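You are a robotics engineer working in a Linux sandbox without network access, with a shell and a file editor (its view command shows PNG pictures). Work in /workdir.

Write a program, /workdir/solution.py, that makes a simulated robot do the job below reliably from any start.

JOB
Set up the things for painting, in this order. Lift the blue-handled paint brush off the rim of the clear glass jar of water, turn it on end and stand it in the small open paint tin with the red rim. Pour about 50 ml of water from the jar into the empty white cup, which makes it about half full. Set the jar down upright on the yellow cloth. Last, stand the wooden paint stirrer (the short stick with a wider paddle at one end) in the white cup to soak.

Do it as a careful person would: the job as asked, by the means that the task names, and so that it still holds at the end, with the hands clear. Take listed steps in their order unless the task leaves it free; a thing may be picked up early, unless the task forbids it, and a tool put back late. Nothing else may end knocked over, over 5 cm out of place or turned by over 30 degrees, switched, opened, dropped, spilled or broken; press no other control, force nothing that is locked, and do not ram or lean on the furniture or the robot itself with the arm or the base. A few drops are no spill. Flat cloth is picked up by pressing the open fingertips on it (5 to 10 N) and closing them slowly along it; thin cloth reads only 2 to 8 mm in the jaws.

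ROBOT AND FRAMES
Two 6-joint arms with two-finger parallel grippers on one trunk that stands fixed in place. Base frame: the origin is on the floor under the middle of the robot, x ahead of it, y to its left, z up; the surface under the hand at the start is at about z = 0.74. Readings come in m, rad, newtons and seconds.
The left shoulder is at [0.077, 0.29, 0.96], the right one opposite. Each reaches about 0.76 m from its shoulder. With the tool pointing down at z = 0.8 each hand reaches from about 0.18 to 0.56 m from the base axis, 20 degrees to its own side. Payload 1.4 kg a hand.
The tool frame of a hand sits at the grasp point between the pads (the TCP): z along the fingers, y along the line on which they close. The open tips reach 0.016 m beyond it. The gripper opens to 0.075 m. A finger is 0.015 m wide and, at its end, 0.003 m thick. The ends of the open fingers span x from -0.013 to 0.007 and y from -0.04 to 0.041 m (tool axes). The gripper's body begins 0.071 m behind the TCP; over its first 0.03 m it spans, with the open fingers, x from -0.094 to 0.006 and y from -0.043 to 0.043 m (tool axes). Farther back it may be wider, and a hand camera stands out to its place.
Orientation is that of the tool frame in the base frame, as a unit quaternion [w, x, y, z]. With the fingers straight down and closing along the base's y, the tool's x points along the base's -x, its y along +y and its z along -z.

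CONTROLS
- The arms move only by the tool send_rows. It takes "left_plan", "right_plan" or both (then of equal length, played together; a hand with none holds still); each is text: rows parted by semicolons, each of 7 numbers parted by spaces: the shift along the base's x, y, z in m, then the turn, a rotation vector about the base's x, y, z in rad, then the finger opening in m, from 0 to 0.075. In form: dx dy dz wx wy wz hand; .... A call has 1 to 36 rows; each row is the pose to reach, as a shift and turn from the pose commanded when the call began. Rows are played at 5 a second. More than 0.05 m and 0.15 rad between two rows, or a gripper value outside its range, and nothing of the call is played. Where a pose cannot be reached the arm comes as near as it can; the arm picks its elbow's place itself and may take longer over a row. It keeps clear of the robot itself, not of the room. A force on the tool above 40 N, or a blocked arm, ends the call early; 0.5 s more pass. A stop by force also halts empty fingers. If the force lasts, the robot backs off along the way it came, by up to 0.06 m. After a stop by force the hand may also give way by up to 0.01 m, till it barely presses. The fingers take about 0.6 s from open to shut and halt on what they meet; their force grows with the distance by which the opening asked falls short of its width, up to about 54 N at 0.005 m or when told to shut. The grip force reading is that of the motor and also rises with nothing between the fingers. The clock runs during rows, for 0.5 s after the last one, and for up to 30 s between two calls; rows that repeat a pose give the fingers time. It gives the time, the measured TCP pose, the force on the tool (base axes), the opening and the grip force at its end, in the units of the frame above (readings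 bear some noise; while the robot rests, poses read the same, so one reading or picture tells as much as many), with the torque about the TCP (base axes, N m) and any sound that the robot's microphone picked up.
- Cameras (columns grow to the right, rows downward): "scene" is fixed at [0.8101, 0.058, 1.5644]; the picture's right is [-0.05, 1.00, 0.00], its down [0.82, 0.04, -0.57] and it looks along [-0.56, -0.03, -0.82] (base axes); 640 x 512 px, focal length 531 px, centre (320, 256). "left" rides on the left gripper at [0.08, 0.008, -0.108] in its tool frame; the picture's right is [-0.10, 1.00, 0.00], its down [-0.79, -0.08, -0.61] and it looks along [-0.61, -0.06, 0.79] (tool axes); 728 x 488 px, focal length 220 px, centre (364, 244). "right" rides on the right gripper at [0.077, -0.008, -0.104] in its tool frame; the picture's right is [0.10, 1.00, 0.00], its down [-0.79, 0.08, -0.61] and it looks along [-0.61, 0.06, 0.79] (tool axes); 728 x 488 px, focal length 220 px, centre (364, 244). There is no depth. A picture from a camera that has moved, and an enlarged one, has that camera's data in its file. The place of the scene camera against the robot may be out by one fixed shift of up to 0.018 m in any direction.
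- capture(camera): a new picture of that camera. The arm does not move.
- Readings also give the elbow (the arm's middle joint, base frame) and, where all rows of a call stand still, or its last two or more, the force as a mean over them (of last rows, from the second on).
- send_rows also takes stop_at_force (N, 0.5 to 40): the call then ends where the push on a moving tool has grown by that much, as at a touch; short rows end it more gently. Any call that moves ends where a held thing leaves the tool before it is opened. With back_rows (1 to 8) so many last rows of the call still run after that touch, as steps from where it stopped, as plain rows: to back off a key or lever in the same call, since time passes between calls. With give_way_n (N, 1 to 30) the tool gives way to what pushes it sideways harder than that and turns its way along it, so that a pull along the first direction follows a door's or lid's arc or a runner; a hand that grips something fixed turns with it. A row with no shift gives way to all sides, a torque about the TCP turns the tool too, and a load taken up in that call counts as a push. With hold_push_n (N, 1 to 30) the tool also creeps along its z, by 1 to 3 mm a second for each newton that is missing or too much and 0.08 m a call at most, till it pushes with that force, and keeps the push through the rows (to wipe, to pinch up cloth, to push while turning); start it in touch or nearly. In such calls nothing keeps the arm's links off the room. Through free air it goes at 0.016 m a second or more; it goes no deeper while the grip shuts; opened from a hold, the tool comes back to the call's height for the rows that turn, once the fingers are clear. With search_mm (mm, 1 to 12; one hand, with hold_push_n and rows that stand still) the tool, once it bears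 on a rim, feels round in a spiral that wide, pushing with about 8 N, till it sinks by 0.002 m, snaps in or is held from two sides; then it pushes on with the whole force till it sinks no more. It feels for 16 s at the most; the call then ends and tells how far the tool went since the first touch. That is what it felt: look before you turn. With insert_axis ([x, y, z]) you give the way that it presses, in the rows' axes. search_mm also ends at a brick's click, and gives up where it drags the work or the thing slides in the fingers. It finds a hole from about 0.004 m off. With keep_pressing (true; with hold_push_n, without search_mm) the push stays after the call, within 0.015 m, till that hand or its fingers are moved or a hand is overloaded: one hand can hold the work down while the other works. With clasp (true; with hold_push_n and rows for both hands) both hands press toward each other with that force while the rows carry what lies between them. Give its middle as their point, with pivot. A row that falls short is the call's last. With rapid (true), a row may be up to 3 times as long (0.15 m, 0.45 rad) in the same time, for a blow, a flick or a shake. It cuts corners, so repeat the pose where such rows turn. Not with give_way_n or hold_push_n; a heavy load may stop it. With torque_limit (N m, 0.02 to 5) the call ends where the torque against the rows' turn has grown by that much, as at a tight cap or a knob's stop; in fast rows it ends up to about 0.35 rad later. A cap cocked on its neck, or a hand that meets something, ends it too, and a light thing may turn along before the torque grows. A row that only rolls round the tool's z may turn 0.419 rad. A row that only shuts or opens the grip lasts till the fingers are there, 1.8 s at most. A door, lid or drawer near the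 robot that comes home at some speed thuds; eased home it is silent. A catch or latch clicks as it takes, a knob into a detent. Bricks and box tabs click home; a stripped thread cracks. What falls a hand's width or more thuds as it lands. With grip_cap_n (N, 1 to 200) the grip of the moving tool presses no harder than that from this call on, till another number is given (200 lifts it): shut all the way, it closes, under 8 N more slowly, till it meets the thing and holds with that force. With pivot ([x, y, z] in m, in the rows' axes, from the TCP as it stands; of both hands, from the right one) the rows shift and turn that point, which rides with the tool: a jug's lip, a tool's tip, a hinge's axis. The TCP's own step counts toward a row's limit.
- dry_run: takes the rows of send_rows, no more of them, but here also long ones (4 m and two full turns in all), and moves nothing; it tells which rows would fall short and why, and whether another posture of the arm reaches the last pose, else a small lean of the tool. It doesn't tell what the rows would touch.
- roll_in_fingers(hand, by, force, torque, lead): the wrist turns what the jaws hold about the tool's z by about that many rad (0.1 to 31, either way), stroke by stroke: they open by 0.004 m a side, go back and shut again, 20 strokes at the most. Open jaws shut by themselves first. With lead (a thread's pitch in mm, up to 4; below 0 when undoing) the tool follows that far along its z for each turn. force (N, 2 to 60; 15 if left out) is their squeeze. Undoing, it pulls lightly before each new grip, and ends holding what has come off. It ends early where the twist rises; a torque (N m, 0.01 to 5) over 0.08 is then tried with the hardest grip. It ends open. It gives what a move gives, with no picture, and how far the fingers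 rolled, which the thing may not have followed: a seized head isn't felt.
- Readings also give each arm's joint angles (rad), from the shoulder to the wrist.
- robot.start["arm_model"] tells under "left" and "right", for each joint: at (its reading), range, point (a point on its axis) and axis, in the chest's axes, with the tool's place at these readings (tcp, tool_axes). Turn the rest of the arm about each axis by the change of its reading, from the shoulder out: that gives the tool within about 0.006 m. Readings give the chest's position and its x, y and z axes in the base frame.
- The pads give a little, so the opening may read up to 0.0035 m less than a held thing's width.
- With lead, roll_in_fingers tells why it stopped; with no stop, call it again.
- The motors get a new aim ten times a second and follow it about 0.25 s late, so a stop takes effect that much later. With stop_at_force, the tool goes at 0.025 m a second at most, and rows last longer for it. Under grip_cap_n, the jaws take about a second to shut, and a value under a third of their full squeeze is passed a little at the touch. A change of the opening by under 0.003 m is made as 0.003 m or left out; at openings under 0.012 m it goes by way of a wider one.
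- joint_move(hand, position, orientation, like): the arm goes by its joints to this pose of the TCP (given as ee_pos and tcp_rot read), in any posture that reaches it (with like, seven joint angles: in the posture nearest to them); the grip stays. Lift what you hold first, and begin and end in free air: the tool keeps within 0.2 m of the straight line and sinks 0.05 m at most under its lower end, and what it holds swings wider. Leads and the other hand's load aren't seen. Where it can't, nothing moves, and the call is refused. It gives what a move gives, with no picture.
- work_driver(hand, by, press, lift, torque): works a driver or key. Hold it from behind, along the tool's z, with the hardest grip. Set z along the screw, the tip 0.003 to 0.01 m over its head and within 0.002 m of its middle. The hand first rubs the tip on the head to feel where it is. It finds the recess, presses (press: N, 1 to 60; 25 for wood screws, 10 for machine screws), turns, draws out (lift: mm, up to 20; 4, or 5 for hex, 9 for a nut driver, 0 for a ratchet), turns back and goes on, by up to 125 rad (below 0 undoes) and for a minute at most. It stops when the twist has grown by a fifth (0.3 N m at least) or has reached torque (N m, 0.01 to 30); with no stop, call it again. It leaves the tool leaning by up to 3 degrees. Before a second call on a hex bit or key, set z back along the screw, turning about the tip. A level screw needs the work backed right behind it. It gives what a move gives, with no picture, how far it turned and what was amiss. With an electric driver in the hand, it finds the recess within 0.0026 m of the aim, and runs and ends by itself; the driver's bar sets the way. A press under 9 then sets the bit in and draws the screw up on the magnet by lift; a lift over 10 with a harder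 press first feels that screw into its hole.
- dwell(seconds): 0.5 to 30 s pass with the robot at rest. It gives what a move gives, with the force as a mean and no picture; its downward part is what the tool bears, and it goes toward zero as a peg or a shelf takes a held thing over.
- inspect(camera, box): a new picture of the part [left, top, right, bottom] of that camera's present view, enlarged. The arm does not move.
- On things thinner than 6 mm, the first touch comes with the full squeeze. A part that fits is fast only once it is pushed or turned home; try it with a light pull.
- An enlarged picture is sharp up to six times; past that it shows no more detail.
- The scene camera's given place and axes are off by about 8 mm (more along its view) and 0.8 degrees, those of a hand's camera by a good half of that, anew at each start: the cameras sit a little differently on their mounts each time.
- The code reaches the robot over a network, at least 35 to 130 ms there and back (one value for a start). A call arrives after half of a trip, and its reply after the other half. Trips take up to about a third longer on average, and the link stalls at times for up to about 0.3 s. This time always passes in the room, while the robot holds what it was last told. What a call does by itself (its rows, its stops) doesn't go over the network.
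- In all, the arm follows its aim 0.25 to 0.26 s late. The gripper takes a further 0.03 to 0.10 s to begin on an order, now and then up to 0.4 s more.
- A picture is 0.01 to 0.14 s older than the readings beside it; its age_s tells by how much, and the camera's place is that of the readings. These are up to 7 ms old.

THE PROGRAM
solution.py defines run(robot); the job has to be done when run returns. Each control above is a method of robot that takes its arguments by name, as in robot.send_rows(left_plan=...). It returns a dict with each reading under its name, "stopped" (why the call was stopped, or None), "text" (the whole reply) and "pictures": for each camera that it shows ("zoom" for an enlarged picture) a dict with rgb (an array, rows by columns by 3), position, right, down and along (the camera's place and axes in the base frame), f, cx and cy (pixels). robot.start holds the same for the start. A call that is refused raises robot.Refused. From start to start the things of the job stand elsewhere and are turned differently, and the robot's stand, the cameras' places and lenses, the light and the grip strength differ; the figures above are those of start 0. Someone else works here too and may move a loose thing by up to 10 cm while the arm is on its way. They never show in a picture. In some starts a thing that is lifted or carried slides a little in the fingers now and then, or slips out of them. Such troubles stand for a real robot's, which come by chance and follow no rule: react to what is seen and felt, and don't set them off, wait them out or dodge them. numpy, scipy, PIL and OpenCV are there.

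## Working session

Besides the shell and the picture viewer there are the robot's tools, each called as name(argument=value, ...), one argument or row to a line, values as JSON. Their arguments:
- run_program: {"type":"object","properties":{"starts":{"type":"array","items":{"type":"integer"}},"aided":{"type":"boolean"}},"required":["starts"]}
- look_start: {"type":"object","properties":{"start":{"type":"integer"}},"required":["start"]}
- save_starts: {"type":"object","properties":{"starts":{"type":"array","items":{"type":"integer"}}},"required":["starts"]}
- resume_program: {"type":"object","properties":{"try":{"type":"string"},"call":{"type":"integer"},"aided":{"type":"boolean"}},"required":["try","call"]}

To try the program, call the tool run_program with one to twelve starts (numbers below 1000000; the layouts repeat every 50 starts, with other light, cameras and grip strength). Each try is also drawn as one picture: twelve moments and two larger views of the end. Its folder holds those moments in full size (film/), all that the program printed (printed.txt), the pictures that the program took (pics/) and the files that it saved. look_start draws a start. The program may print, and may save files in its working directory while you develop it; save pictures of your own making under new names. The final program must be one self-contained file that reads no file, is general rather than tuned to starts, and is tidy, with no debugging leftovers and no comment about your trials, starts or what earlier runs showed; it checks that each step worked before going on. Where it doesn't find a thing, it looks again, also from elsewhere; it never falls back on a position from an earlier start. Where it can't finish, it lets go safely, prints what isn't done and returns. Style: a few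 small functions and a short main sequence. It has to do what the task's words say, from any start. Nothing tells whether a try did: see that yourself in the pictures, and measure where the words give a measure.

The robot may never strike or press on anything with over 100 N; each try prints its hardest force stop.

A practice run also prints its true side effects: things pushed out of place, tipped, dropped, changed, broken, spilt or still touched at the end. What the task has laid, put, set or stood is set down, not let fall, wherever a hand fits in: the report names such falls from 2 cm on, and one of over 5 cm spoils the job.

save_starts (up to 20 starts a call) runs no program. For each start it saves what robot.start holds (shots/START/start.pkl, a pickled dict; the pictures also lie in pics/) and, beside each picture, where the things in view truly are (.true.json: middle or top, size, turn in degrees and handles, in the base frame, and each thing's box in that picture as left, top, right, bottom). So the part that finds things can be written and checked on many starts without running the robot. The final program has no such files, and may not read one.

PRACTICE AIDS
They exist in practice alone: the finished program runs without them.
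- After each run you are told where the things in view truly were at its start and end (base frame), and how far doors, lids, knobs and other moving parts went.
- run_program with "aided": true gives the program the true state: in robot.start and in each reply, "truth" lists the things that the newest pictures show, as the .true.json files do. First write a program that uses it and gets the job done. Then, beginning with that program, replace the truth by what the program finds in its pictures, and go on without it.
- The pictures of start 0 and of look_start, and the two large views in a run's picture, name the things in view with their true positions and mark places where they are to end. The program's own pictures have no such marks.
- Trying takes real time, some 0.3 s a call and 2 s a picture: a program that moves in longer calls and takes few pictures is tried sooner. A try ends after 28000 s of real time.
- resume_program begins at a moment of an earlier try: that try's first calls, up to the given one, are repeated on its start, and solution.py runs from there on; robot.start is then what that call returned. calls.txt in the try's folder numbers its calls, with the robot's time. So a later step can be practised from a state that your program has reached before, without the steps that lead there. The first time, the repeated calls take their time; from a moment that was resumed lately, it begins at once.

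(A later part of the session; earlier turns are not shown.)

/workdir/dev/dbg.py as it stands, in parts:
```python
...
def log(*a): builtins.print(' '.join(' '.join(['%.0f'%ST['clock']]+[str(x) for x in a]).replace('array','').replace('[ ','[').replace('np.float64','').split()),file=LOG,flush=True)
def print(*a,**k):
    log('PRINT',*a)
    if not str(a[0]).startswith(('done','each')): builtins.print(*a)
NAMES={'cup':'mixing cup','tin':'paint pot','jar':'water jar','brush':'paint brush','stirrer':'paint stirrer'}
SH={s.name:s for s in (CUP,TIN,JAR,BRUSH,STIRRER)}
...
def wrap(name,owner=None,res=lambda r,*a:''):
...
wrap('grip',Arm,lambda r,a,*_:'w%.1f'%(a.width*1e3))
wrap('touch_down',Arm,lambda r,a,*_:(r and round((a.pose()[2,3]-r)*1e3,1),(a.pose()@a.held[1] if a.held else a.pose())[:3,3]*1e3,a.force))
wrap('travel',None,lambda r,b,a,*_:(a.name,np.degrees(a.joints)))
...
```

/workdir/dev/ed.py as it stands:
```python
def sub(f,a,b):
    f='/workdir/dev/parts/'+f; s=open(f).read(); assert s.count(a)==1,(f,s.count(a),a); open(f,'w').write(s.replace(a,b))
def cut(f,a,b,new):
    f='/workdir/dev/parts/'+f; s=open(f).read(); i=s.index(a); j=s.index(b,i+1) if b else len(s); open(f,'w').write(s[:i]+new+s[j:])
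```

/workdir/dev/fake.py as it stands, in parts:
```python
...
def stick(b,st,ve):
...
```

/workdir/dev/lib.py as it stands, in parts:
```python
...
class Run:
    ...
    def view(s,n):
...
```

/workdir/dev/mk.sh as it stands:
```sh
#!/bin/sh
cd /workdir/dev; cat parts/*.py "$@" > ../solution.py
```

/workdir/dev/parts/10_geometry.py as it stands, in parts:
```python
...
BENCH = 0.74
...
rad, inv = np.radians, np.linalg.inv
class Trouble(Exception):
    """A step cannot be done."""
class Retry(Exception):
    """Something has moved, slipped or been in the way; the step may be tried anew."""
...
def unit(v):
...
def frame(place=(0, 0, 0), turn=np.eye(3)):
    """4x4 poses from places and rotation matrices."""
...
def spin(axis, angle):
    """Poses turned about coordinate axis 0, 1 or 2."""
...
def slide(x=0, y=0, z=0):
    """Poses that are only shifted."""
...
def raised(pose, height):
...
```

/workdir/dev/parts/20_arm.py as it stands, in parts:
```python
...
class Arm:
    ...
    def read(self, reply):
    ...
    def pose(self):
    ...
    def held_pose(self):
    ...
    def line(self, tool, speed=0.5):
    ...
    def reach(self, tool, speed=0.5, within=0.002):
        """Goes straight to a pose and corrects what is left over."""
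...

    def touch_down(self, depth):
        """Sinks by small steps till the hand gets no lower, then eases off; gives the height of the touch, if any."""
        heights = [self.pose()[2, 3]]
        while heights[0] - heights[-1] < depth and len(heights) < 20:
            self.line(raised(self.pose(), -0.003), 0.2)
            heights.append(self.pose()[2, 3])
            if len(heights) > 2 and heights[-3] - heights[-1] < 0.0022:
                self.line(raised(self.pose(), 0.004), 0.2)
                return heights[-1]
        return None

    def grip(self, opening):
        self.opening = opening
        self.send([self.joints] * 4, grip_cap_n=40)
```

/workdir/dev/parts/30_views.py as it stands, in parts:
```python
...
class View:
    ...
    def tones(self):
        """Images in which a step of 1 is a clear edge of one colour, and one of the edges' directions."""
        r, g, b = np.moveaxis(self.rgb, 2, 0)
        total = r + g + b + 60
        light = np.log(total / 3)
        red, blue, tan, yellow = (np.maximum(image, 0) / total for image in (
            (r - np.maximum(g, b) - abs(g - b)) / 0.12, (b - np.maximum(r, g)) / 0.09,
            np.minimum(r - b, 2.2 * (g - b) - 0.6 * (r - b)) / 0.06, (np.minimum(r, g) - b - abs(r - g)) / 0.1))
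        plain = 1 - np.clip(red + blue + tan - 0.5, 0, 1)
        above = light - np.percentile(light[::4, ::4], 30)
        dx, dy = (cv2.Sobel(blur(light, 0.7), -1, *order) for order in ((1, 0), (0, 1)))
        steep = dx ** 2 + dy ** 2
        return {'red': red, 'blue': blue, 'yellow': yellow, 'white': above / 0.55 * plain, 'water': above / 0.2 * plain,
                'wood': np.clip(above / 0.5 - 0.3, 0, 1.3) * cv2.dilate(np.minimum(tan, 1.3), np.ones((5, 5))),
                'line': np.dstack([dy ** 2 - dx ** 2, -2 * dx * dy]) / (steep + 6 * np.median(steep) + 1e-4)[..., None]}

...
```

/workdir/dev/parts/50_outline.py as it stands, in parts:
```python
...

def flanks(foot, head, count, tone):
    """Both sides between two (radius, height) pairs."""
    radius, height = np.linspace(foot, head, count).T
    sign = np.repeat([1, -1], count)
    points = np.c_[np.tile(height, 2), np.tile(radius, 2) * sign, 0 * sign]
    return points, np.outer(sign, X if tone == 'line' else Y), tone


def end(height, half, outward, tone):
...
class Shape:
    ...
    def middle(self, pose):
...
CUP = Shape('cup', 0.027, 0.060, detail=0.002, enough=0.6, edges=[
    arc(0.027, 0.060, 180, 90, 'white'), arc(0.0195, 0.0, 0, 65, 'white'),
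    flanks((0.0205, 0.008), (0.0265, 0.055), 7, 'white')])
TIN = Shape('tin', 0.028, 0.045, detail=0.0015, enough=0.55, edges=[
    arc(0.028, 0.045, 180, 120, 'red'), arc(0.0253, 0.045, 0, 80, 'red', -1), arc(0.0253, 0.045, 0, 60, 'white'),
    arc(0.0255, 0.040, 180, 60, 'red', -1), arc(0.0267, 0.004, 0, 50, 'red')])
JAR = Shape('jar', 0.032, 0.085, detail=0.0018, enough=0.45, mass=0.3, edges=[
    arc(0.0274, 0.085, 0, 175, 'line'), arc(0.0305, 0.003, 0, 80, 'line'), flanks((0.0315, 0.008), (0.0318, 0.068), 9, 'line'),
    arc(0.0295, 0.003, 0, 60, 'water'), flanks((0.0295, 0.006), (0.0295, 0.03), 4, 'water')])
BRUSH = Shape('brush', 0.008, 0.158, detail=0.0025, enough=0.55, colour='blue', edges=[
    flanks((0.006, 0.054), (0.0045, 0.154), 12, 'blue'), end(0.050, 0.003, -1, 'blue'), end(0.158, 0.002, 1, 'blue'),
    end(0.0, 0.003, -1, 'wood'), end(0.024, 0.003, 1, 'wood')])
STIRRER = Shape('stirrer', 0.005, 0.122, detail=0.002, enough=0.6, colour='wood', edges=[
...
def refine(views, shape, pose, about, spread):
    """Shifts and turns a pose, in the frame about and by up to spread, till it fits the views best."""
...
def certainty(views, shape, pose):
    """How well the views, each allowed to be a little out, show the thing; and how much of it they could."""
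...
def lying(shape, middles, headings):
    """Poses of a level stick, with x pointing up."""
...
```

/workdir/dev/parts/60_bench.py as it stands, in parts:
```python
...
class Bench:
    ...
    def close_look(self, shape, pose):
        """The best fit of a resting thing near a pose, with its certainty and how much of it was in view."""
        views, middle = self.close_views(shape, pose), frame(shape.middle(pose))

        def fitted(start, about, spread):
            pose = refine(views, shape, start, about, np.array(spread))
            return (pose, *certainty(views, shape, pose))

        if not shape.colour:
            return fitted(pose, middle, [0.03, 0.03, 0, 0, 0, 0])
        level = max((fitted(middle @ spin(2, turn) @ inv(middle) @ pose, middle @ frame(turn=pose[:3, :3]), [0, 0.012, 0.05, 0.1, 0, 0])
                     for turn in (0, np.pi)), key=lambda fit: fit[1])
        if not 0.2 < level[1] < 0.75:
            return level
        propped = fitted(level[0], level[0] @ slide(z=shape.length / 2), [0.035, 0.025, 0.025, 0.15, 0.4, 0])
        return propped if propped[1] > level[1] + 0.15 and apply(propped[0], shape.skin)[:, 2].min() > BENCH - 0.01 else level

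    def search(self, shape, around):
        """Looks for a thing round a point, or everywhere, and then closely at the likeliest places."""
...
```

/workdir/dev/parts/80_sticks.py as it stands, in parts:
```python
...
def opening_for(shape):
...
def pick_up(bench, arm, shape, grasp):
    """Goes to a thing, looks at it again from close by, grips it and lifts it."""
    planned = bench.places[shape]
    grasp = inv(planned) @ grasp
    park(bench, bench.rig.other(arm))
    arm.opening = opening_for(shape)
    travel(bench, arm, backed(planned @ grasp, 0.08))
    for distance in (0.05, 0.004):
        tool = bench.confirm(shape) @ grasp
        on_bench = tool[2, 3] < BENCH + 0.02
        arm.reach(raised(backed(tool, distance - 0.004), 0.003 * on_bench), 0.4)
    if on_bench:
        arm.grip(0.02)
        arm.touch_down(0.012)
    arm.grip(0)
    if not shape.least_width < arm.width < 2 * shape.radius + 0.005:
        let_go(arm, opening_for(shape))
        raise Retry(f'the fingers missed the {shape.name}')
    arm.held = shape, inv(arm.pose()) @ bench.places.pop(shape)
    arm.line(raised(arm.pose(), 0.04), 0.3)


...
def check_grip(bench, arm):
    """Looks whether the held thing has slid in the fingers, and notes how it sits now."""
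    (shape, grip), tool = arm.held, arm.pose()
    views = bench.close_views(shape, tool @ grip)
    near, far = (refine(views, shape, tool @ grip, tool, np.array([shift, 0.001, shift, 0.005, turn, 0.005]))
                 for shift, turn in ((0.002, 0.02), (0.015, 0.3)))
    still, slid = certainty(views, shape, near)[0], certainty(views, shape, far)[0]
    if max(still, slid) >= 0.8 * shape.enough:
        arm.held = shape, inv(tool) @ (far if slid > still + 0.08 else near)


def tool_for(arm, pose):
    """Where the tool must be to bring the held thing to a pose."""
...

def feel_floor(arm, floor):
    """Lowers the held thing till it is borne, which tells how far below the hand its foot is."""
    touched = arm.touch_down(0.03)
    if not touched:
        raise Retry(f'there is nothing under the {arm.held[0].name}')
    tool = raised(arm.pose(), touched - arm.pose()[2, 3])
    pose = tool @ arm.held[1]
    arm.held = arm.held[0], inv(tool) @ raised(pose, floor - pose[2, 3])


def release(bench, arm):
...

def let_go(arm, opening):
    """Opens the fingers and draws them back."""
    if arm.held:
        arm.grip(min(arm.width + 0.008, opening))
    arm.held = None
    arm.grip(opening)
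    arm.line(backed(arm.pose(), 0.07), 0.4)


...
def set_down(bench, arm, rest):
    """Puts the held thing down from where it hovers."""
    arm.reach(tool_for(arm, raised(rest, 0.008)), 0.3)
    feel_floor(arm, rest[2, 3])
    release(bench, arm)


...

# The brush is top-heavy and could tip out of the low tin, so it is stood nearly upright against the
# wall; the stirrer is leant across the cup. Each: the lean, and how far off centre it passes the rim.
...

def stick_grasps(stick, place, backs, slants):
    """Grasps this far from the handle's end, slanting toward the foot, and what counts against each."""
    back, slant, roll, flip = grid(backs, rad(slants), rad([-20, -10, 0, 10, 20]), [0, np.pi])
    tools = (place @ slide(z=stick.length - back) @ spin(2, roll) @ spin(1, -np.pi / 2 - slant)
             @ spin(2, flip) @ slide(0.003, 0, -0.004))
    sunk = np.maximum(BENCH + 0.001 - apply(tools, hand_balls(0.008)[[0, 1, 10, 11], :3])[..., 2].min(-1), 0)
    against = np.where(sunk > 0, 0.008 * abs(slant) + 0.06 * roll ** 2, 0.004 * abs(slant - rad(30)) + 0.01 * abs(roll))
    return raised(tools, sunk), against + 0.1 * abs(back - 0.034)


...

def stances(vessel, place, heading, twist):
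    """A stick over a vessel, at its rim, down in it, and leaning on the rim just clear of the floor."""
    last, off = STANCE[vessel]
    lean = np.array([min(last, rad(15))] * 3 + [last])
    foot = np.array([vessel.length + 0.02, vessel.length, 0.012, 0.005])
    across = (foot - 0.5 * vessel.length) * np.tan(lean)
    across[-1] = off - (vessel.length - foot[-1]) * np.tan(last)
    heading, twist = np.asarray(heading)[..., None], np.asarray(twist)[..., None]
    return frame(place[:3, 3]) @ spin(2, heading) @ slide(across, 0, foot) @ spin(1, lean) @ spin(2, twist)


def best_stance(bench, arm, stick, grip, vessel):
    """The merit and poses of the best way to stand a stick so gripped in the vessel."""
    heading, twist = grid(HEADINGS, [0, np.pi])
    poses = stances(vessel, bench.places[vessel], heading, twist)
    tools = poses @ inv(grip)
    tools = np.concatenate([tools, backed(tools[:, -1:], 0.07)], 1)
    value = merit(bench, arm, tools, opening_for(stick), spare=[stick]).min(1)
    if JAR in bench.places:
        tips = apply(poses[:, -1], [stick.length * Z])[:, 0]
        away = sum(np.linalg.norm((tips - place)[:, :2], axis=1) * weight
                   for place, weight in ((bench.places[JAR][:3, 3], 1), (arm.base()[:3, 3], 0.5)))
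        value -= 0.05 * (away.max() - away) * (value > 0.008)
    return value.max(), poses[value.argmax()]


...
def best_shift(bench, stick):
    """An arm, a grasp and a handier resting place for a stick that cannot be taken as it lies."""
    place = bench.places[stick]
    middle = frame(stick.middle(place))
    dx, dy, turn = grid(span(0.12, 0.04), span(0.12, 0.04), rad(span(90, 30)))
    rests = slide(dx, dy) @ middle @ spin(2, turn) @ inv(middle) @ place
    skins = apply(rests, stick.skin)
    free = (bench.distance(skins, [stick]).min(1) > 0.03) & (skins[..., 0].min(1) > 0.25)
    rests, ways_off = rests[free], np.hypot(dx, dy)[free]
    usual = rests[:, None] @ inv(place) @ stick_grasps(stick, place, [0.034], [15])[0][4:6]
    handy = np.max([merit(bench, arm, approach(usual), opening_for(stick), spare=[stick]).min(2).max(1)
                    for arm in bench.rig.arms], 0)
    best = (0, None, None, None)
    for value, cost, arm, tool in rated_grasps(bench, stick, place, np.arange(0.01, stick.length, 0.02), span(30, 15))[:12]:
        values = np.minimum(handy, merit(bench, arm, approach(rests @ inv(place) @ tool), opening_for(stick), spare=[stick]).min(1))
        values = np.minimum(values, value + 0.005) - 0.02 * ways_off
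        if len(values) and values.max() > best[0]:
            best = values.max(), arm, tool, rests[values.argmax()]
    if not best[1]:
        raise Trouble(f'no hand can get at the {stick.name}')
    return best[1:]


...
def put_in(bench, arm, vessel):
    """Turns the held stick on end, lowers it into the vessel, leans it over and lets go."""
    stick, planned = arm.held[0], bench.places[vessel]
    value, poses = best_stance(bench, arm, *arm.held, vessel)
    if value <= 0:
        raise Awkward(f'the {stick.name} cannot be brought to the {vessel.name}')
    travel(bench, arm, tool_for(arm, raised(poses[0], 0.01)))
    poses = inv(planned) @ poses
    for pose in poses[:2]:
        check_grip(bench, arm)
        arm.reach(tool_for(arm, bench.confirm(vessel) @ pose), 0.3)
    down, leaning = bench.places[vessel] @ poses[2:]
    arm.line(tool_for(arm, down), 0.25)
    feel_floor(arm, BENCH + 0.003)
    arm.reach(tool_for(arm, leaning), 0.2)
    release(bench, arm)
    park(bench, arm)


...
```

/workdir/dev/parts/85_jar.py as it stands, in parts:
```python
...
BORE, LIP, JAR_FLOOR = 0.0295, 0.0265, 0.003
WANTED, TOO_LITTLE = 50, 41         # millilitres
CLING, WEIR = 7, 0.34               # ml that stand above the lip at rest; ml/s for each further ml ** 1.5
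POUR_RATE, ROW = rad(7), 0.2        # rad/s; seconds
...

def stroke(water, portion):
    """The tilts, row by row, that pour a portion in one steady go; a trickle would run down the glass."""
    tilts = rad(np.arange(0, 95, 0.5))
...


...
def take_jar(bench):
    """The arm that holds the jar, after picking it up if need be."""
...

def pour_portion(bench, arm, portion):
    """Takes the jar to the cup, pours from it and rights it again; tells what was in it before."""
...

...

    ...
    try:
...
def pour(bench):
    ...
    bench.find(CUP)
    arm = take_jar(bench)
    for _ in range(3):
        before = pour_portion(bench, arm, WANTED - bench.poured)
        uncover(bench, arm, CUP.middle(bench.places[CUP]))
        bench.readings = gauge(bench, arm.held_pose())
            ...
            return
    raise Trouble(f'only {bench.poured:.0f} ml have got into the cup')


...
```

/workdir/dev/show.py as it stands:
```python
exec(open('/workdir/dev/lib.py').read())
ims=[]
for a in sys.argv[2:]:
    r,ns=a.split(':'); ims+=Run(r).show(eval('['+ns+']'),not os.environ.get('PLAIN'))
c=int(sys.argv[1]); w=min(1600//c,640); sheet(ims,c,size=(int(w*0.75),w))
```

```bash
cd /workdir/dev && for s in 7 3; do echo == $s; awk '/has not stayed/{p=1} p{print}' ../runs/019_start$s/log.txt | grep -v "fit tin" | cut -c1-140 | head -$((s==7?26:60)) | tail -n +$((s==7?1:22)); done
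```

```text
== 7
208 PRINT the brush has not stayed in the tin; trying again
208 fit brush v101 0.07/3.0 (s8/10 l2/10 r12/10) d [-0.7 -2.1 -2.3] 2 tilt 20 err [-43.7 -46.5 70.1] 164 0.736
208 fit brush v110 0.67/2.9 (s76/10 l82/10 r13/10) d [3.4 -1.3 0. ] 1 tilt 90 err [-4.7 -4.2 0. ] 164 0.736
208 fit brush v110 0.63/3.0 (s73/10 l74/10 r10/10) d [8. 48.5 0. ] 1 tilt 90 err [2.7 45.3 0. ] 164 0.736
208 fit brush v110 0.70/3.0 (s76/10 l79/10 r34/10) d [0.7 -0. 1.5] 2 tilt 92 err [-4.7 -4.1 -1. ] 164 0.736
208 fit brush v113 0.63/3.0 (s73/10 l74/10 r10/10) d [-0.3 0.5 0. ] 1 tilt 90 err [2.8 45.4 0. ] 164 0.736
208 fit brush v113 0.68/3.0 (s79/10 l80/10 r12/10) d [-4.2 -49.6 0. ] 2 tilt 90 err [-4.3 -4.3 0. ] 164 0.736
208 fit brush v113 0.72/3.0 (s79/10 l78/10 r34/10) d [0.7 0. 1.4] 2 tilt 92 err [-4.3 -4.2 -1. ] 164 0.736
208 fit brush v116 0.40/3.0 (s61/10 l0/10 r0/10) d [1.8 0.8 0. ] 1 tilt 90 err [35.6 -8. 85. ] 164 0.736
208 fit brush v116 0.40/3.0 (s60/10 l1/10 r0/10) d [6.5 52.7 0. ] 1 tilt 90 err [43. 43.4 85. ] 164 0.736
208 fit brush v116 0.53/3.0 (s79/10 l1/10 r0/10) d [-23. 7.4 -53.7] 12 tilt 79 err [18.7 -3.3 46.9] 164 0.736
208 best_stick_grasp #163 ((0.002), 'left', ([-3. , 45. , 95.5, 39.3, -0.9, 88.9])) (0s)
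230 travel #164 ('left', ([-1.5, 36.1, 89.6, 55.2, 13.9, 90.3])) (12s)
230 fit brush v119 0.66/3.0 (s76/10 l72/10 r6/10) d [-1.7 0.8 0. ] 1 tilt 90 err [-4.3 -3.8 0. ] 164 0.736
230 fit brush v119 0.69/2.8 (s73/10 l85/8 r6/10) d [7.7 49.7 0. ] 0 tilt 90 err [2.8 45.5 0. ] 164 0.736
230 fit brush v119 0.71/2.8 (s73/10 l89/8 r13/10) d [-2.1 -0. -7.7] 4 tilt 86 err [2.3 45.5 -2. ] 164 0.736
230 PRINT the brush is not where it was; trying again
230 fit brush v125 0.66/2.9 (s73/10 l74/9 r8/10) d [-0.1 -0. 0. ] 0 tilt 90 err [2.7 45.5 0. ] 164 0.736
230 fit brush v125 0.65/3.0 (s76/10 l69/10 r7/10) d [-7.7 -49.1 -0. ] 0 tilt 90 err [-4.2 -3.7 -0. ] 164 0.736
230 fit brush v125 0.69/2.9 (s73/10 l77/9 r23/10) d [-3. 0.1 -9.7] 5 tilt 85 err [1.8 45.6 -3.3] 164 0.736
230 best_stick_grasp #173 ((0.017), 'left', ([-4.1, 44. , 95.7, 39.5, -11. , -91.7])) (0s)
246 travel #175 ('left', ([-6.1, 35.4, 90. , 53.2, -10.7, -93.9])) (16s)
246 fit brush v128 0.66/3.0 (s74/10 l74/10 r5/10) d [-0.4 0.2 0. ] 0 tilt 90 err [2.7 45.6 0. ] 164 0.736
246 fit brush v128 0.75/2.8 (s78/10 l96/8 r4/10) d [-6.8 -49.6 0. ] 0 tilt 90 err [-4.1 -4.1 0. ] 164 0.736
246 fit brush v128 0.74/2.8 (s78/10 l96/8 r-4/10) d [1. -0.2 1.6] 0 tilt 90 err [-3.6 -4.2 1.7] 164 0.736
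246 PRINT the brush is not where it was; trying again
== 3
203 fit brush v115 0.44/1.9 (s14/10 l78/9) d [6.4 51.8 0. ] 2 tilt 90 err [20.1 43.9 -28. ] 22 0.738
203 fit brush v115 0.90/1.7 (s97/8 l84/9) d [-19.5 12.6 55.1] 23 tilt 111 err [7.3 0.4 -1.3] 22 0.738
203 fit brush v117 0.45/1.9 (s14/10 l80/9) d [-0.8 1. 0. ] 1 tilt 90 err [20. 43.8 -28. ] 22 0.738
203 fit brush v117 0.57/1.5 (s19/8 l94/8) d [-1.4 -48.5 0. ] 1 tilt 90 err [16.2 -5.4 -28. ] 22 0.738
203 fit brush v117 0.96/1.5 (s97/8 l96/8) d [-18.8 13.6 55.2] 23 tilt 111 err [7.1 1.2 -1.4] 22 0.738
203 fit brush v119 0.43/1.6 (s75/7 l16/9) d [-1.1 -0.5 0. ] 0 tilt 90 err [-26.7 12.2 -28. ] 22 0.738
203 fit brush v119 0.41/1.6 (s72/7 l16/9) d [32.3 35.9 0. ] 0 tilt 90 err [ 6.2 49. -28. ] 22 0.738
203 fit brush v119 0.43/1.6 (s75/8 l16/9) d [19.5 -12.7 16.5] 11 tilt 96 err [-17.2 6.6 -20.3] 22 0.738
203 best_stick_grasp #163 ((-0.005), 'left', ([ 7.9, 48.5, 87. , 61.5, 15.6, 115. ])) (0s)
215 travel #164 ('left', ([17.6, 37.2, 89.6, 55.8, 5.5, -59.5])) (5s)
215 fit brush v121 0.88/1.7 (s97/8 l81/9) d [-0.1 -0.7 0.3] 0 tilt 111 err [7.3 0.4 -1.1] 22 0.738
215 fit brush v121 0.35/2.0 (s1/10 l69/10) d [ 2.4 37.1 -14.5] 5 tilt 111 err [14.9 37.2 -15.8] 22 0.738
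217 reach #167 ('left', ([-0. , 0.2, 0.5]), 'w34.2', ([-3. , -1. , 2.8])) (3s)
217 fit brush v123 0.94/1.5 (s97/8 l92/8) d [0.4 -0.6 0.2] 0 tilt 111 err [7.7 -0.2 -0.9] 22 0.738
217 fit brush v123 0.45/1.5 (s1/5 l67/10) d [ 3.1 35.1 -13.8] 5 tilt 111 err [14.9 34.6 -14.8] 22 0.738
222 reach #172 ('left', ([1.6, 0.7, -0.5]), 'w34.2', ([-0.9, 0.7, -1.9])) (8s)
224 grip #173 w20.2 (3s)
229 touch_down #179 ((0.2), ([448.9, 353.9, 757.1]), ([4.7, 1.1, -1.1])) (12s)
231 grip #180 w8.4 (4s)
233 CHECKPOINT holding brush 181
233 pick_up #181 None (45s)
237 travel #182 ('left', ([ 7.8, 13.8, 137.7, 26.4, 4. , -100.6])) (8s)
237 fit brush v125 0.60/1.6 (s44/10 l87/6) d [-0.3 2.1 3.6] 1 tilt 111 err [7. -2.3 1.7] 22 0.777
237 fit brush v125 0.59/1.6 (s44/10 l85/6) d [-1. 1.1 6. ] 3 tilt 113 err [6.9 -4.2 1.5] 22 0.777
240 reach #185 ('left', ([0.9, -0.4, -0.5]), 'w8.4', ([-0.9, 1.8, 2.8])) (4s)
245 touch_down #190 ((0.8), ([377.6, 163.3, 804.9]), ([-0.4, -0.8, -1.6])) (8s)
246 grip #191 w16.5 (2s)
248 grip #192 w33.6 (2s)
250 PRINT the brush had to be laid where it is easier to take; trying again
250 fit brush v129 0.41/1.9 (s16/10 l69/9) d [-10.2 4. -2.9] 3 tilt 111 err [1.6 7.6 25.2] 14 0.736
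250 fit brush v129 0.44/1.8 (s16/8 l68/10) d [-10.8 36. -14.9] 2 tilt 112 err [-5.5 37.6 13. ] 14 0.736
250 fit brush v129 0.75/2.0 (s75/10 l75/10) d [-2.8 14.5 -39.4] 21 tilt 90 err [-7.4 46.6 2.5] 14 0.736
250 best_stick_grasp #197 ((0.015), 'left', ([-22.7, 26.6, 130.9, 16.4, -6.8, 52.2])) (0s)
262 travel #199 ('left', ([-24. , 12. , 126.8, 35.3, -6.3, 50.7])) (16s)
262 fit brush v131 0.76/1.9 (s74/10 l78/9) d [0.8 -0. -0. ] 0 tilt 90 err [-6.8 46.5 2.5] 14 0.736
262 fit brush v131 0.75/2.0 (s74/10 l75/10) d [13.3 -48.2 -0.2] 1 tilt 90 err [6.6 -1.5 2.3] 14 0.736
264 reach #202 ('left', ([1. , -0.8, 0.1]), 'w33.6', ([-0.1, -1.2, 2.7])) (3s)
264 fit brush v133 0.76/1.9 (s74/10 l77/9) d [-0.9 0.1 0. ] 0 tilt 90 err [-7.3 46.7 2.5] 14 0.736
264 fit brush v133 0.75/2.0 (s74/10 l75/10) d [12.5 -48.3 -0.2] 0 tilt 90 err [6.1 -1.7 2.3] 14 0.736
```

```bash
cd /workdir/dev && PLAIN=1 python show.py 4 019_start7:110,111,119,120 019_start3:131,132,133,134 019_start7:68,69,76,77 && grep -a "fit brush" ../runs/019_start7/log.txt | head -20 | cut -c1-100
```

```text
87 fit brush v46 0.82/3.0 (s84/10 l71/10 r87/10) d [0.9 0.7 0. ] 0 tilt 90 err [-5.7 -3.3 1. ] 15 0.
87 fit brush v46 0.62/3.0 (s59/10 l62/10 r73/10) d [2.6 52.1 -0. ] 1 tilt 90 err [-6.3 48.1 1. ] 15 
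87 fit brush v49 0.63/3.0 (s60/10 l64/10 r75/10) d [2.4 1.1 -0. ] 1 tilt 90 err [-5.4 48.1 1. ] 15 0
87 fit brush v49 0.81/3.0 (s82/10 l71/10 r88/10) d [-0.2 -50.3 0. ] 1 tilt 90 err [-6.2 -3.3 1. ] 15
87 fit brush v52 0.53/3.0 (s78/10 l1/10 r1/10) d [-1.9 1. -0. ] 1 tilt 90 err [-43.7 -36. -60. ] 15 
87 fit brush v52 0.39/3.0 (s58/10 l1/10 r2/10) d [-0.5 51.9 -0. ] 1 tilt 90 err [-42.3 14.9 -60. ] 1
87 fit brush v52 0.58/3.0 (s81/10 l15/10 r11/10) d [37. 29.9 60.1] 18 tilt 106 err [-19.1 -9.7 -21. 
87 fit brush v73 0.81/3.0 (s83/10 l69/10 r82/10) d [-0.7 0.1 0. ] 0 tilt 90 err [-5.9 -3.3 1. ] 15 0
87 fit brush v73 0.61/3.0 (s59/10 l61/10 r70/10) d [2.1 51.7 0. ] 1 tilt 90 err [-5.1 48.4 1. ] 15 0
158 fit brush v76 0.77/3.0 (s82/10 l70/10 r78/10) d [3.3 0.1 0. ] 1 tilt 90 err [-4.6 -3.2 1. ] 15 0
158 fit brush v76 0.65/2.9 (s60/10 l69/9 r70/10) d [1.1 52.3 0. ] 0 tilt 90 err [-4.5 49. 1. ] 15 0.
162 fit brush v79 0.76/2.8 (s84/8 l71/10 r66/10) d [-1.4 -2.2 -0. ] 1 tilt 90 err [-4.8 -5.3 1. ] 15
162 fit brush v79 0.65/2.7 (s59/8 l68/9 r73/10) d [1.6 52.6 0. ] 1 tilt 90 err [-4.8 49.4 1. ] 15 0.
178 fit brush v82 0.78/0.8 (s75/7 l98/1) d [4.7 3.1 0.9] 1 tilt 7 err [0.2 -1.6 0.3] 82 0.817
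178 fit brush v82 0.72/0.9 (s68/7 l99/1) d [0.4 -0.8 -1.2] 2 tilt 10 err [-1. -2.4 -2.5] 82 0.817
180 fit brush v87 0.77/0.9 (s74/7 l97/1) d [-0.6 -1.9 -0.6] 1 tilt 8 err [1.1 -2.8 -0.7] 82 0.804
180 fit brush v87 0.77/0.9 (s73/7 l98/1) d [-2.7 -3.5 -2.4] 3 tilt 10 err [0.4 -2.9 -2.9] 82 0.804
208 fit brush v95 0.07/3.0 (s7/10 l1/10 r14/10) d [-0.3 -9.4 -3.2] 4 tilt 21 err [-43.7 -49.2 68.4] 
208 fit brush v101 0.07/3.0 (s8/10 l2/10 r12/10) d [-0.7 -2.1 -2.3] 2 tilt 20 err [-43.7 -46.5 70.1]
208 fit brush v110 0.67/2.9 (s76/10 l82/10 r13/10) d [3.4 -1.3 0. ] 1 tilt 90 err [-4.7 -4.2 0. ] 16
```

View /workdir/dev/m0.png

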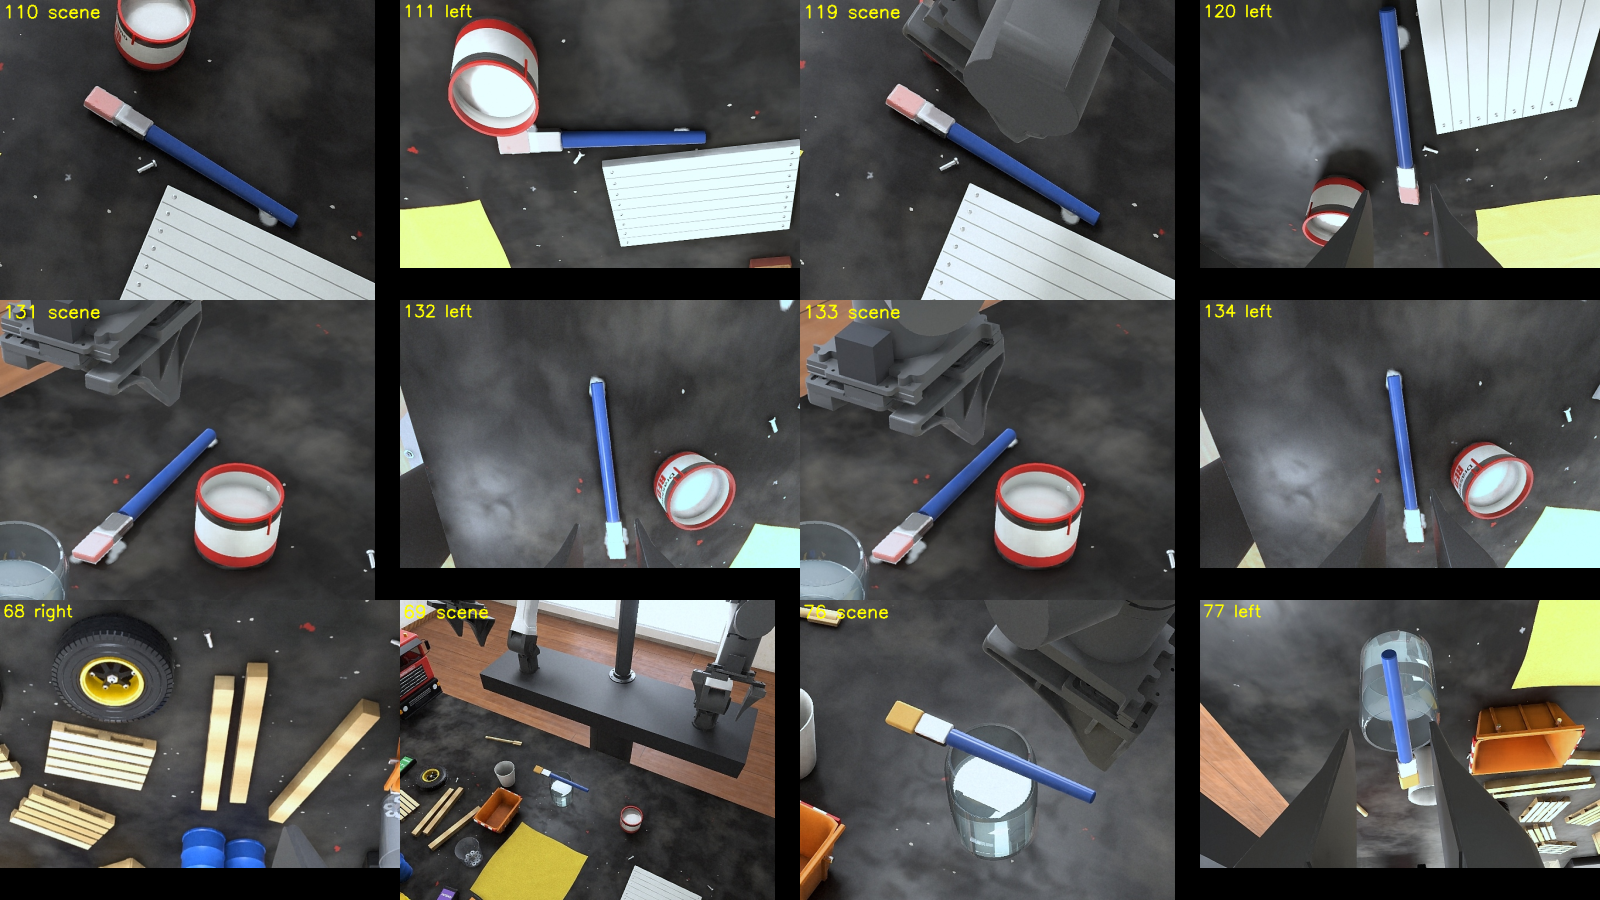

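```bash
cd /workdir/dev && python - <<'E'
from ed import *
sub('30_views.py',"""                'wood': np.clip(above / 0.5 - 0.3, 0, 1.3) * cv2.dilate(np.minimum(tan, 1.3), np.ones((5, 5))),""",
"""                'pale': pale, 'wood': pale * cv2.dilate(np.minimum(tan, 1.3), np.ones((5, 5))),""")
sub('30_views.py',"""        dx, dy = (cv2.Sobel(blur""","""        pale = np.clip(above / 0.5 - 0.3, 0, 1.3) * (1 - np.clip(blue - 0.5, 0, 1))
        dx, dy = (cv2.Sobel(blur""")
sub('50_outline.py','''def flanks(foot, head, count, tone):
    """Both sides between two (radius, height) pairs."""''','''def flanks(foot, head, count, tone, vague=1):
    """Both sides between two (radius, height) pairs; vague ones are felt for in longer steps."""''')
sub('50_outline.py',"np.outer(sign, X if","np.outer(vague * sign, X if")
sub('50_outline.py',"    end(0.0, 0.003, -1, 'wood'), end(0.024, 0.003, 1, 'wood')])","    flanks((0.007, 0.008), (0.007, 0.042), 4, 'pale', vague=3), end(0.0, 0.003, -1, 'pale')])")
E
cat > w8.py <<'E'
exec(open('/workdir/dev/lib.py').read())
for r in sys.argv[1:]:
    R=Run(r); print(r); F={}
    for f in R.fits:
        if f['shape']=='brush' and f['each'][0]>0.55 and f.get('truth'): F.setdefault(f['views'][0],[]).append(f)
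    for n,fs in list(F.items())[:14]:
        V=[R.view(k) for k in fs[0]['views']]; o=[]
        for f in fs[:2]:
            p=refine(V,BRUSH,f['prior'],f['about'],f['spread']); o.append('%.2f>%.2f e%.0f'%(f['each'][0],certainty(V,BRUSH,p)[0],1e3*np.linalg.norm(BRUSH.middle(p)-f['truth']['centre'])))
        print('  ',n,' | '.join(o))
E
python w8.py 019_start7 019_start3 | paste - -
```

```text
019_start7	   46 0.82>0.82 e7 | 0.62>0.57 e48
   49 0.63>0.57 e49 | 0.81>0.82 e7	   52 0.58>0.59 e29
   73 0.81>0.82 e7 | 0.61>0.56 e49	   76 0.77>0.76 e6 | 0.65>0.63 e49
   79 0.76>0.73 e8 | 0.65>0.62 e49	   82 0.78>0.62 e2 | 0.72>0.67 e5
   87 0.77>0.68 e3 | 0.77>0.69 e6	   110 0.67>0.84 e6 | 0.63>0.52 e45
   113 0.63>0.53 e45 | 0.68>0.84 e6	   119 0.66>0.85 e6 | 0.69>0.63 e46
   125 0.66>0.58 e46 | 0.65>0.85 e6	   128 0.66>0.56 e46 | 0.75>0.85 e6
   134 0.68>0.85 e5 | 0.66>0.56 e47	019_start3
   45 0.89>0.88 e5 | 0.71>0.63 e50	   48 0.70>0.62 e50 | 0.89>0.88 e5
   51 0.62>0.63 e64	   71 0.88>0.87 e5 | 0.72>0.63 e50
   74 0.79>0.75 e7 | 0.71>0.67 e51	   77 0.79>0.75 e7 | 0.71>0.67 e50
   80 0.87>0.81 e8 | 0.85>0.79 e7	   84 0.86>0.85 e9 | 0.88>0.83 e9
   103 0.57>0.54 e40 | 0.56>0.51 e57	   105 0.68>0.70 e31
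   115 0.90>0.90 e7	   117 0.57>0.56 e33 | 0.96>0.93 e8
   121 0.88>0.90 e8	   123 0.94>0.88 e9
```

```bash
cd /workdir/dev && python - <<'E'
from ed import *
cut('20_arm.py','    def touch_down(','    def grip(','''    def touch_down(self, depth, drift=0.0):
        """Sinks by small steps, drifting by so much for each metre, till the hand gets no lower; tells whether it did."""
        start, sunk = self.pose(), [0.0]
        while sunk[-1] < depth and len(sunk) < 30:
            self.line(frame((drift - Z * 1.0) * (sunk[-1] + 0.003)) @ start, 0.2)
            sunk.append(start[2, 3] - self.pose()[2, 3])
            if len(sunk) > 2 and sunk[-1] - sunk[-3] < 0.0022:
                return True
        return False

''')
sub('20_arm.py','(drift - Z * 1.0)','(drift * np.ones(3) - Z)')
sub('20_arm.py','def touch_down(self, depth, drift=0.0):','def touch_down(self, depth, drift=(0, 0, 0)):')
sub('20_arm.py','(drift * np.ones(3) - Z)','(drift - Z)')
sub('20_arm.py','Sinks by small steps, drifting by so much for each metre, till the hand gets no lower; tells whether it did.','Sinks by small steps, with a sideways drift, till the hand gets no lower; tells whether it met anything.')
sub('80_sticks.py','''        arm.touch_down(0.012)
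''','''        arm.touch_down(0.012)
        arm.line(raised(arm.pose(), 0.002), 0.2)
''')
cut('80_sticks.py','def feel_floor(','def let_go(','''def release(bench, arm, floor, drift=(0, 0, 0)):
    """Lowers the held thing till a floor at about this height bears it, and lets go."""
    shape = arm.held[0]
    if not arm.touch_down(0.05, drift):
        raise Retry(f'there is nothing under the {shape.name}')
    bench.places[shape] = raised(arm.held_pose(), floor - arm.held_pose()[2, 3])
    let_go(arm, opening_for(shape))


''')
sub('80_sticks.py','''    feel_floor(arm, rest[2, 3])
    release(bench, arm)
''','''    release(bench, arm, rest[2, 3])
''')
cut('80_sticks.py','# The brush is top-heavy','def stick_grasps(','''# The top-heavy brush would tip out of the low tin, so it is stood nearly upright and brought right up to
# the rim; the stirrer leans across the cup. For each: the lean, and how far off centre it passes the rim.
STANCE = {TIN: (rad(5), 0.025), CUP: (rad(24), 0.017)}
VESSEL_FLOOR = 0.003


''')
cut('80_sticks.py','def stances(','def best_stance(','''def stances(vessel, place, heading, twist):
    """A stick over a vessel, at its rim, down in it, leaning a little above the floor, and on the floor."""
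    last, off = STANCE[vessel]
    lean = np.array([min(last, rad(15))] * 3 + [last] * 2)
    foot = np.array([vessel.length + 0.02, vessel.length, 0.018, 0.014, VESSEL_FLOOR])
    across = (foot - 0.5 * vessel.length) * np.tan(lean)
    across[3:] = off - (vessel.length - VESSEL_FLOOR) * np.tan(last)
    heading, twist = np.asarray(heading)[..., None], np.asarray(twist)[..., None]
    return frame(place[:3, 3]) @ spin(2, heading) @ slide(across, 0, foot) @ spin(1, lean) @ spin(2, twist)


''')
sub('80_sticks.py','''    down, leaning = bench.places[vessel] @ poses[2:]
    arm.line(tool_for(arm, down), 0.25)
    feel_floor(arm, BENCH + 0.003)
    arm.reach(tool_for(arm, leaning), 0.2)
    release(bench, arm)
''','''    down, leaning = bench.places[vessel] @ poses[2:4]
    arm.line(tool_for(arm, down), 0.25)
    arm.line(tool_for(arm, leaning), 0.2)
    release(bench, arm, BENCH + VESSEL_FLOOR, drift=0.15 * unit(leaning[:3, 2] * (X + Y)))
''')
sub('80_sticks.py','''    rests = slide(dx, dy) @ middle @ spin(2, turn) @ inv(middle) @ place
''','''    middles = np.c_[dx + middle[0], dy + middle[1], np.full(len(dx), BENCH + 0.005)]
    rests = lying(stick, middles, turn + np.arctan2(-place[1, 2], -place[0, 2]))
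''')
sub('80_sticks.py',"    middle = frame(stick.middle(place))\n","    middle = stick.middle(place)\n")
sub('60_bench.py','''        level = max((fitted(middle @ spin(2, turn) @ inv(middle) @ pose, middle @ frame(turn=pose[:3, :3]), [0, 0.012, 0.05, 0.1, 0, 0])
                     for turn in (0, np.pi)), key=lambda fit: fit[1])
''','''        same, flipped = (fitted(middle @ spin(2, turn) @ inv(middle) @ pose, middle @ frame(turn=pose[:3, :3]),
                                [0, 0.012, 0.05, 0.1, 0, 0]) for turn in (0, np.pi))
        level = flipped if flipped[1] > same[1] + 0.05 else same
''')
s=open('dbg.py').read()
s=s.replace("wrap('touch_down',Arm,lambda r,a,*_:(r and round((a.pose()[2,3]-r)*1e3,1),","wrap('touch_down',Arm,lambda r,a,*_:(r,")
open('dbg.py','w').write(s)
E
python - <<'E'
exec(open('/workdir/dev/lib.py').read())
print(lying(BRUSH,[0,0,0],0.3)[:3,2])
E
awk '/CHECKPOINT holding jar/{p=1} p{print} /PRINT cup 41/{exit}' ../runs/019_start1/log.txt | cut -c1-140; grep -a best_jar ../runs/019_start1/log.txt;grep -a "each gauge" ../runs/019_start1/log.txt | head -1
```

```text
[-0.96 -0.3   0.  ]
248 CHECKPOINT holding jar 195
248 pick_up #195 None (42s)
248 fit cup v141 0.97/2.0 (s98/10 l0/0 r94/10) d [0.2 0.1 0. ] 0 tilt 0 err [-8.3 5. 0. ] 0 0.74
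261 travel #200 ('left', ([-53.2, 51.5, 58. , 73.3, -35.9, -101.9])) (27s)
261 fit cup v144 0.93/1.6 (s96/6 l98/5 r56/4) d [-0.2 -0.5 0. ] 0 tilt 0 err [-8.5 4.5 0. ] 0 0.74
261 fit jar v147 0.68/1.6 (s58/4 l73/8 r75/4) d [0.5 0.6 0.3] 1 tilt 2 err [-7.2 3.8 1.4] 2 0.813
261 fit jar v147 0.70/1.6 (s61/4 l75/8 r75/4) d [-1.3 -0.4 -0.6] 4 tilt 3 err [-6.6 5.3 0.5] 2 0.813
261 PRINT each gauge [47.2 11.1 131.2 46.4 136. 23.9]
261 PRINT each stroke water 133.6 tilts 46.6 69.0 rows 25
270 fit cup v153 0.95/0.9 (s99/6 l0/0 r69/3) d [1.3 -0.9 0. ] 0 tilt 0 err [-7.2 3.6 0. ] 0 0.74
270 fit jar v156 0.78/2.2 (s91/5 l87/8 r25/9) d [-0.7 -1. 1.9] 1 tilt 45 err [-6. 3.6 2.2] 44 0.781
270 fit jar v156 0.79/2.2 (s90/5 l89/8 r26/9) d [-1.1 -1.3 2.2] 2 tilt 47 err [-6.1 3.9 1.9] 44 0.781
288 PRINT each gauge [46.5 15.9 93.6 54.6 93. 26.9]
288 PRINT each cup level 29.8 score 0.82 v162
288 PRINT cup 38.09085763752891 jar 133.63864617880537 40.35922144265548
288 fit cup v165 0.96/2.1 (s97/10 l96/5 r90/6) d [-0.7 1. 0. ] 0 tilt 0 err [-7.9 4.6 0. ] 0 0.74
292 travel #230 ('left', ([-52.7, 48.8, 62.8, 69.6, -35.3, -100.9])) (7s)
292 fit cup v168 0.97/1.6 (s97/7 l98/5 r96/4) d [-0.7 -0.1 0. ] 0 tilt 0 err [-8.5 4.5 0. ] 0 0.74
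292 fit jar v171 0.67/1.6 (s54/4 l72/8 r77/4) d [1.5 1.7 -0.9] 1 tilt 1 err [-7.2 3.9 1.1] 2 0.814
292 fit jar v171 0.67/1.6 (s55/4 l72/8 r74/4) d [1.2 1.2 -0.8] 2 tilt 1 err [-7.5 3.1 1.2] 2 0.814
292 PRINT each gauge [46.5 10.9 93.6 51.3 89.5 29.6]
292 PRINT each stroke water 93.4 tilts 55.9 68.5 rows 18
301 fit cup v177 0.95/0.9 (s97/6 l0/0 r74/3) d [1.4 -1.1 0. ] 0 tilt 0 err [-7.1 3.4 0. ] 0 0.74
301 fit jar v180 0.79/2.2 (s88/5 l87/8 r35/9) d [-0.4 -1.1 2.4] 1 tilt 55 err [-5.9 4.5 0.6] 53 0.783
301 fit jar v180 0.78/2.2 (s88/5 l87/8 r30/9) d [-1. -1.9 3.9] 2 tilt 55 err [-6.5 3.9 1.9] 53 0.783
319 PRINT each gauge [46.5 16.2 92.3 50.8 88.2 21. ]
319 PRINT each cup level 31.8 score 0.86 v186
319 PRINT cup 41.17182303432911 jar 93.38734708231163 3.2370964618260984
224 best_jar_grasp #182 ('left', ([-28.3, 27.8, 120.4, 2.3, 25.4, 40. ]), 'down 55') (4s)
224 PRINT each gauge [134. 39. 134. 44. 133.3 55.5]
```

```bash
cd /workdir/dev && cat > w9.py <<'E'
exec(open('/workdir/dev/lib.py').read())
tl=lambda p:np.degrees(np.arccos(p[2,2]))
for r in sys.argv[1:]:
    R=Run(r); print(r)
    for f in R.fits:
        if f['shape']=='jar' and 0<f['spread'][2]<0.01 and tl(f['prior'])>20:
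            V=[R.view(k) for k in f['views']]; p=f['prior']; ax=unit(np.cross(Z,p[:3,2])); m=frame(JAR.middle(p),np.c_[ax,np.cross(Z,ax),Z]); o=[]
            for v in V:
                q=refine([v],JAR,p,m,np.array([.004,.004,.004,.06,.03,.03])); o.append('%s %.1f(%.0f)'%(v.cam[0],tl(q),100*certainty([v],JAR,q)[0]))
            print('  ',f['views'][0],'prior %.1f fit %.1f true'%(tl(p),tl(f['pose'])),f['truth']['tilt'],o)
E
python w9.py 019_start1 018_start8; python show.py 3 019_start1:156,157,158 018_start8:18,19,20
```

```text
019_start1
   156 prior 44.3 fit 45.5 true 44 ['s 41.4(79)', 'l 45.7(81)', 'r 42.7(63)']
   180 prior 53.4 fit 54.7 true 53 ['s 55.1(78)', 'l 55.0(86)', 'r 49.6(56)']
018_start8
   18 prior 44.9 fit 44.2 true 45 ['s 44.1(68)', 'l 44.5(88)', 'r 45.8(71)']
```

```bash
cd /workdir/dev && python - <<'E'
from ed import *
sub('80_sticks.py','''    near, far = (refine(views, shape, tool @ grip, tool, np.array([shift, 0.001, shift, 0.005, turn, 0.005]))
                 for shift, turn in ((0.002, 0.02), (0.015, 0.3)))
''','''    near, far = (refine(views, shape, tool @ grip, tool, np.array([shift, 0.001, shift, 0, turn, 0]))
                 for shift, turn in ((0.002, 0), (0.015, 0.3)))
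''')
sub('85_jar.py','WANTED, TOO_LITTLE = 50, 41 ','WANTED, TOO_LITTLE = 50, 43 ')
sub('85_jar.py','CLING, WEIR = 7, 0.34  ','CLING, WEIR = 12, 0.34 ')
sub('85_jar.py','def pour_portion(bench, arm, portion):','def pour_portion(bench, arm, portion, shortfall):')
sub('85_jar.py','stroke(water, portion)\n    print','stroke(water - shortfall, portion)\n    print')
sub('85_jar.py','''    arm = take_jar(bench)
    for _ in range(3):
        before = pour_portion(bench, arm, WANTED - bench.poured)
''','''    arm, shortfall = take_jar(bench), 0
    for _ in range(3):
        before = pour_portion(bench, arm, WANTED - bench.poured, shortfall)
''')
sub('85_jar.py','''            return
    raise Trouble(f'only''','''            return
        shortfall += 0.8 * min(WANTED - bench.poured, 15)
    raise Trouble(f'only''')
E
./mk.sh dbg.py; cat > sm.py <<'E'
# compact summary of runs
import sys,re,glob
for r in sys.argv[1:]:
  for d in sorted(glob.glob(f'/workdir/runs/{r}')):
    L=open(d+'/log.txt').read().splitlines(); o=[]
    for i,l in enumerate(L):
        if re.search(r'STOPPED|SOUND|PRINT (?!each|done)',l): o.append(re.sub(r'(\d+\.\d)\d+',r'\1',l.replace('PRINT ',''))[:90])
        m=re.match(r'(\d+) touch_down #(\d+) \((\w+), \(\[([^\]]*)',l)
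        if m: o.append('td#%s%s%s'%(m[2],'' if m[3]=='True' else '!',' '+m[4].split()[-1].strip(',')))
    print(d.split('/')[-1],'|'.join(o))
E
```

```text
(no output)
```

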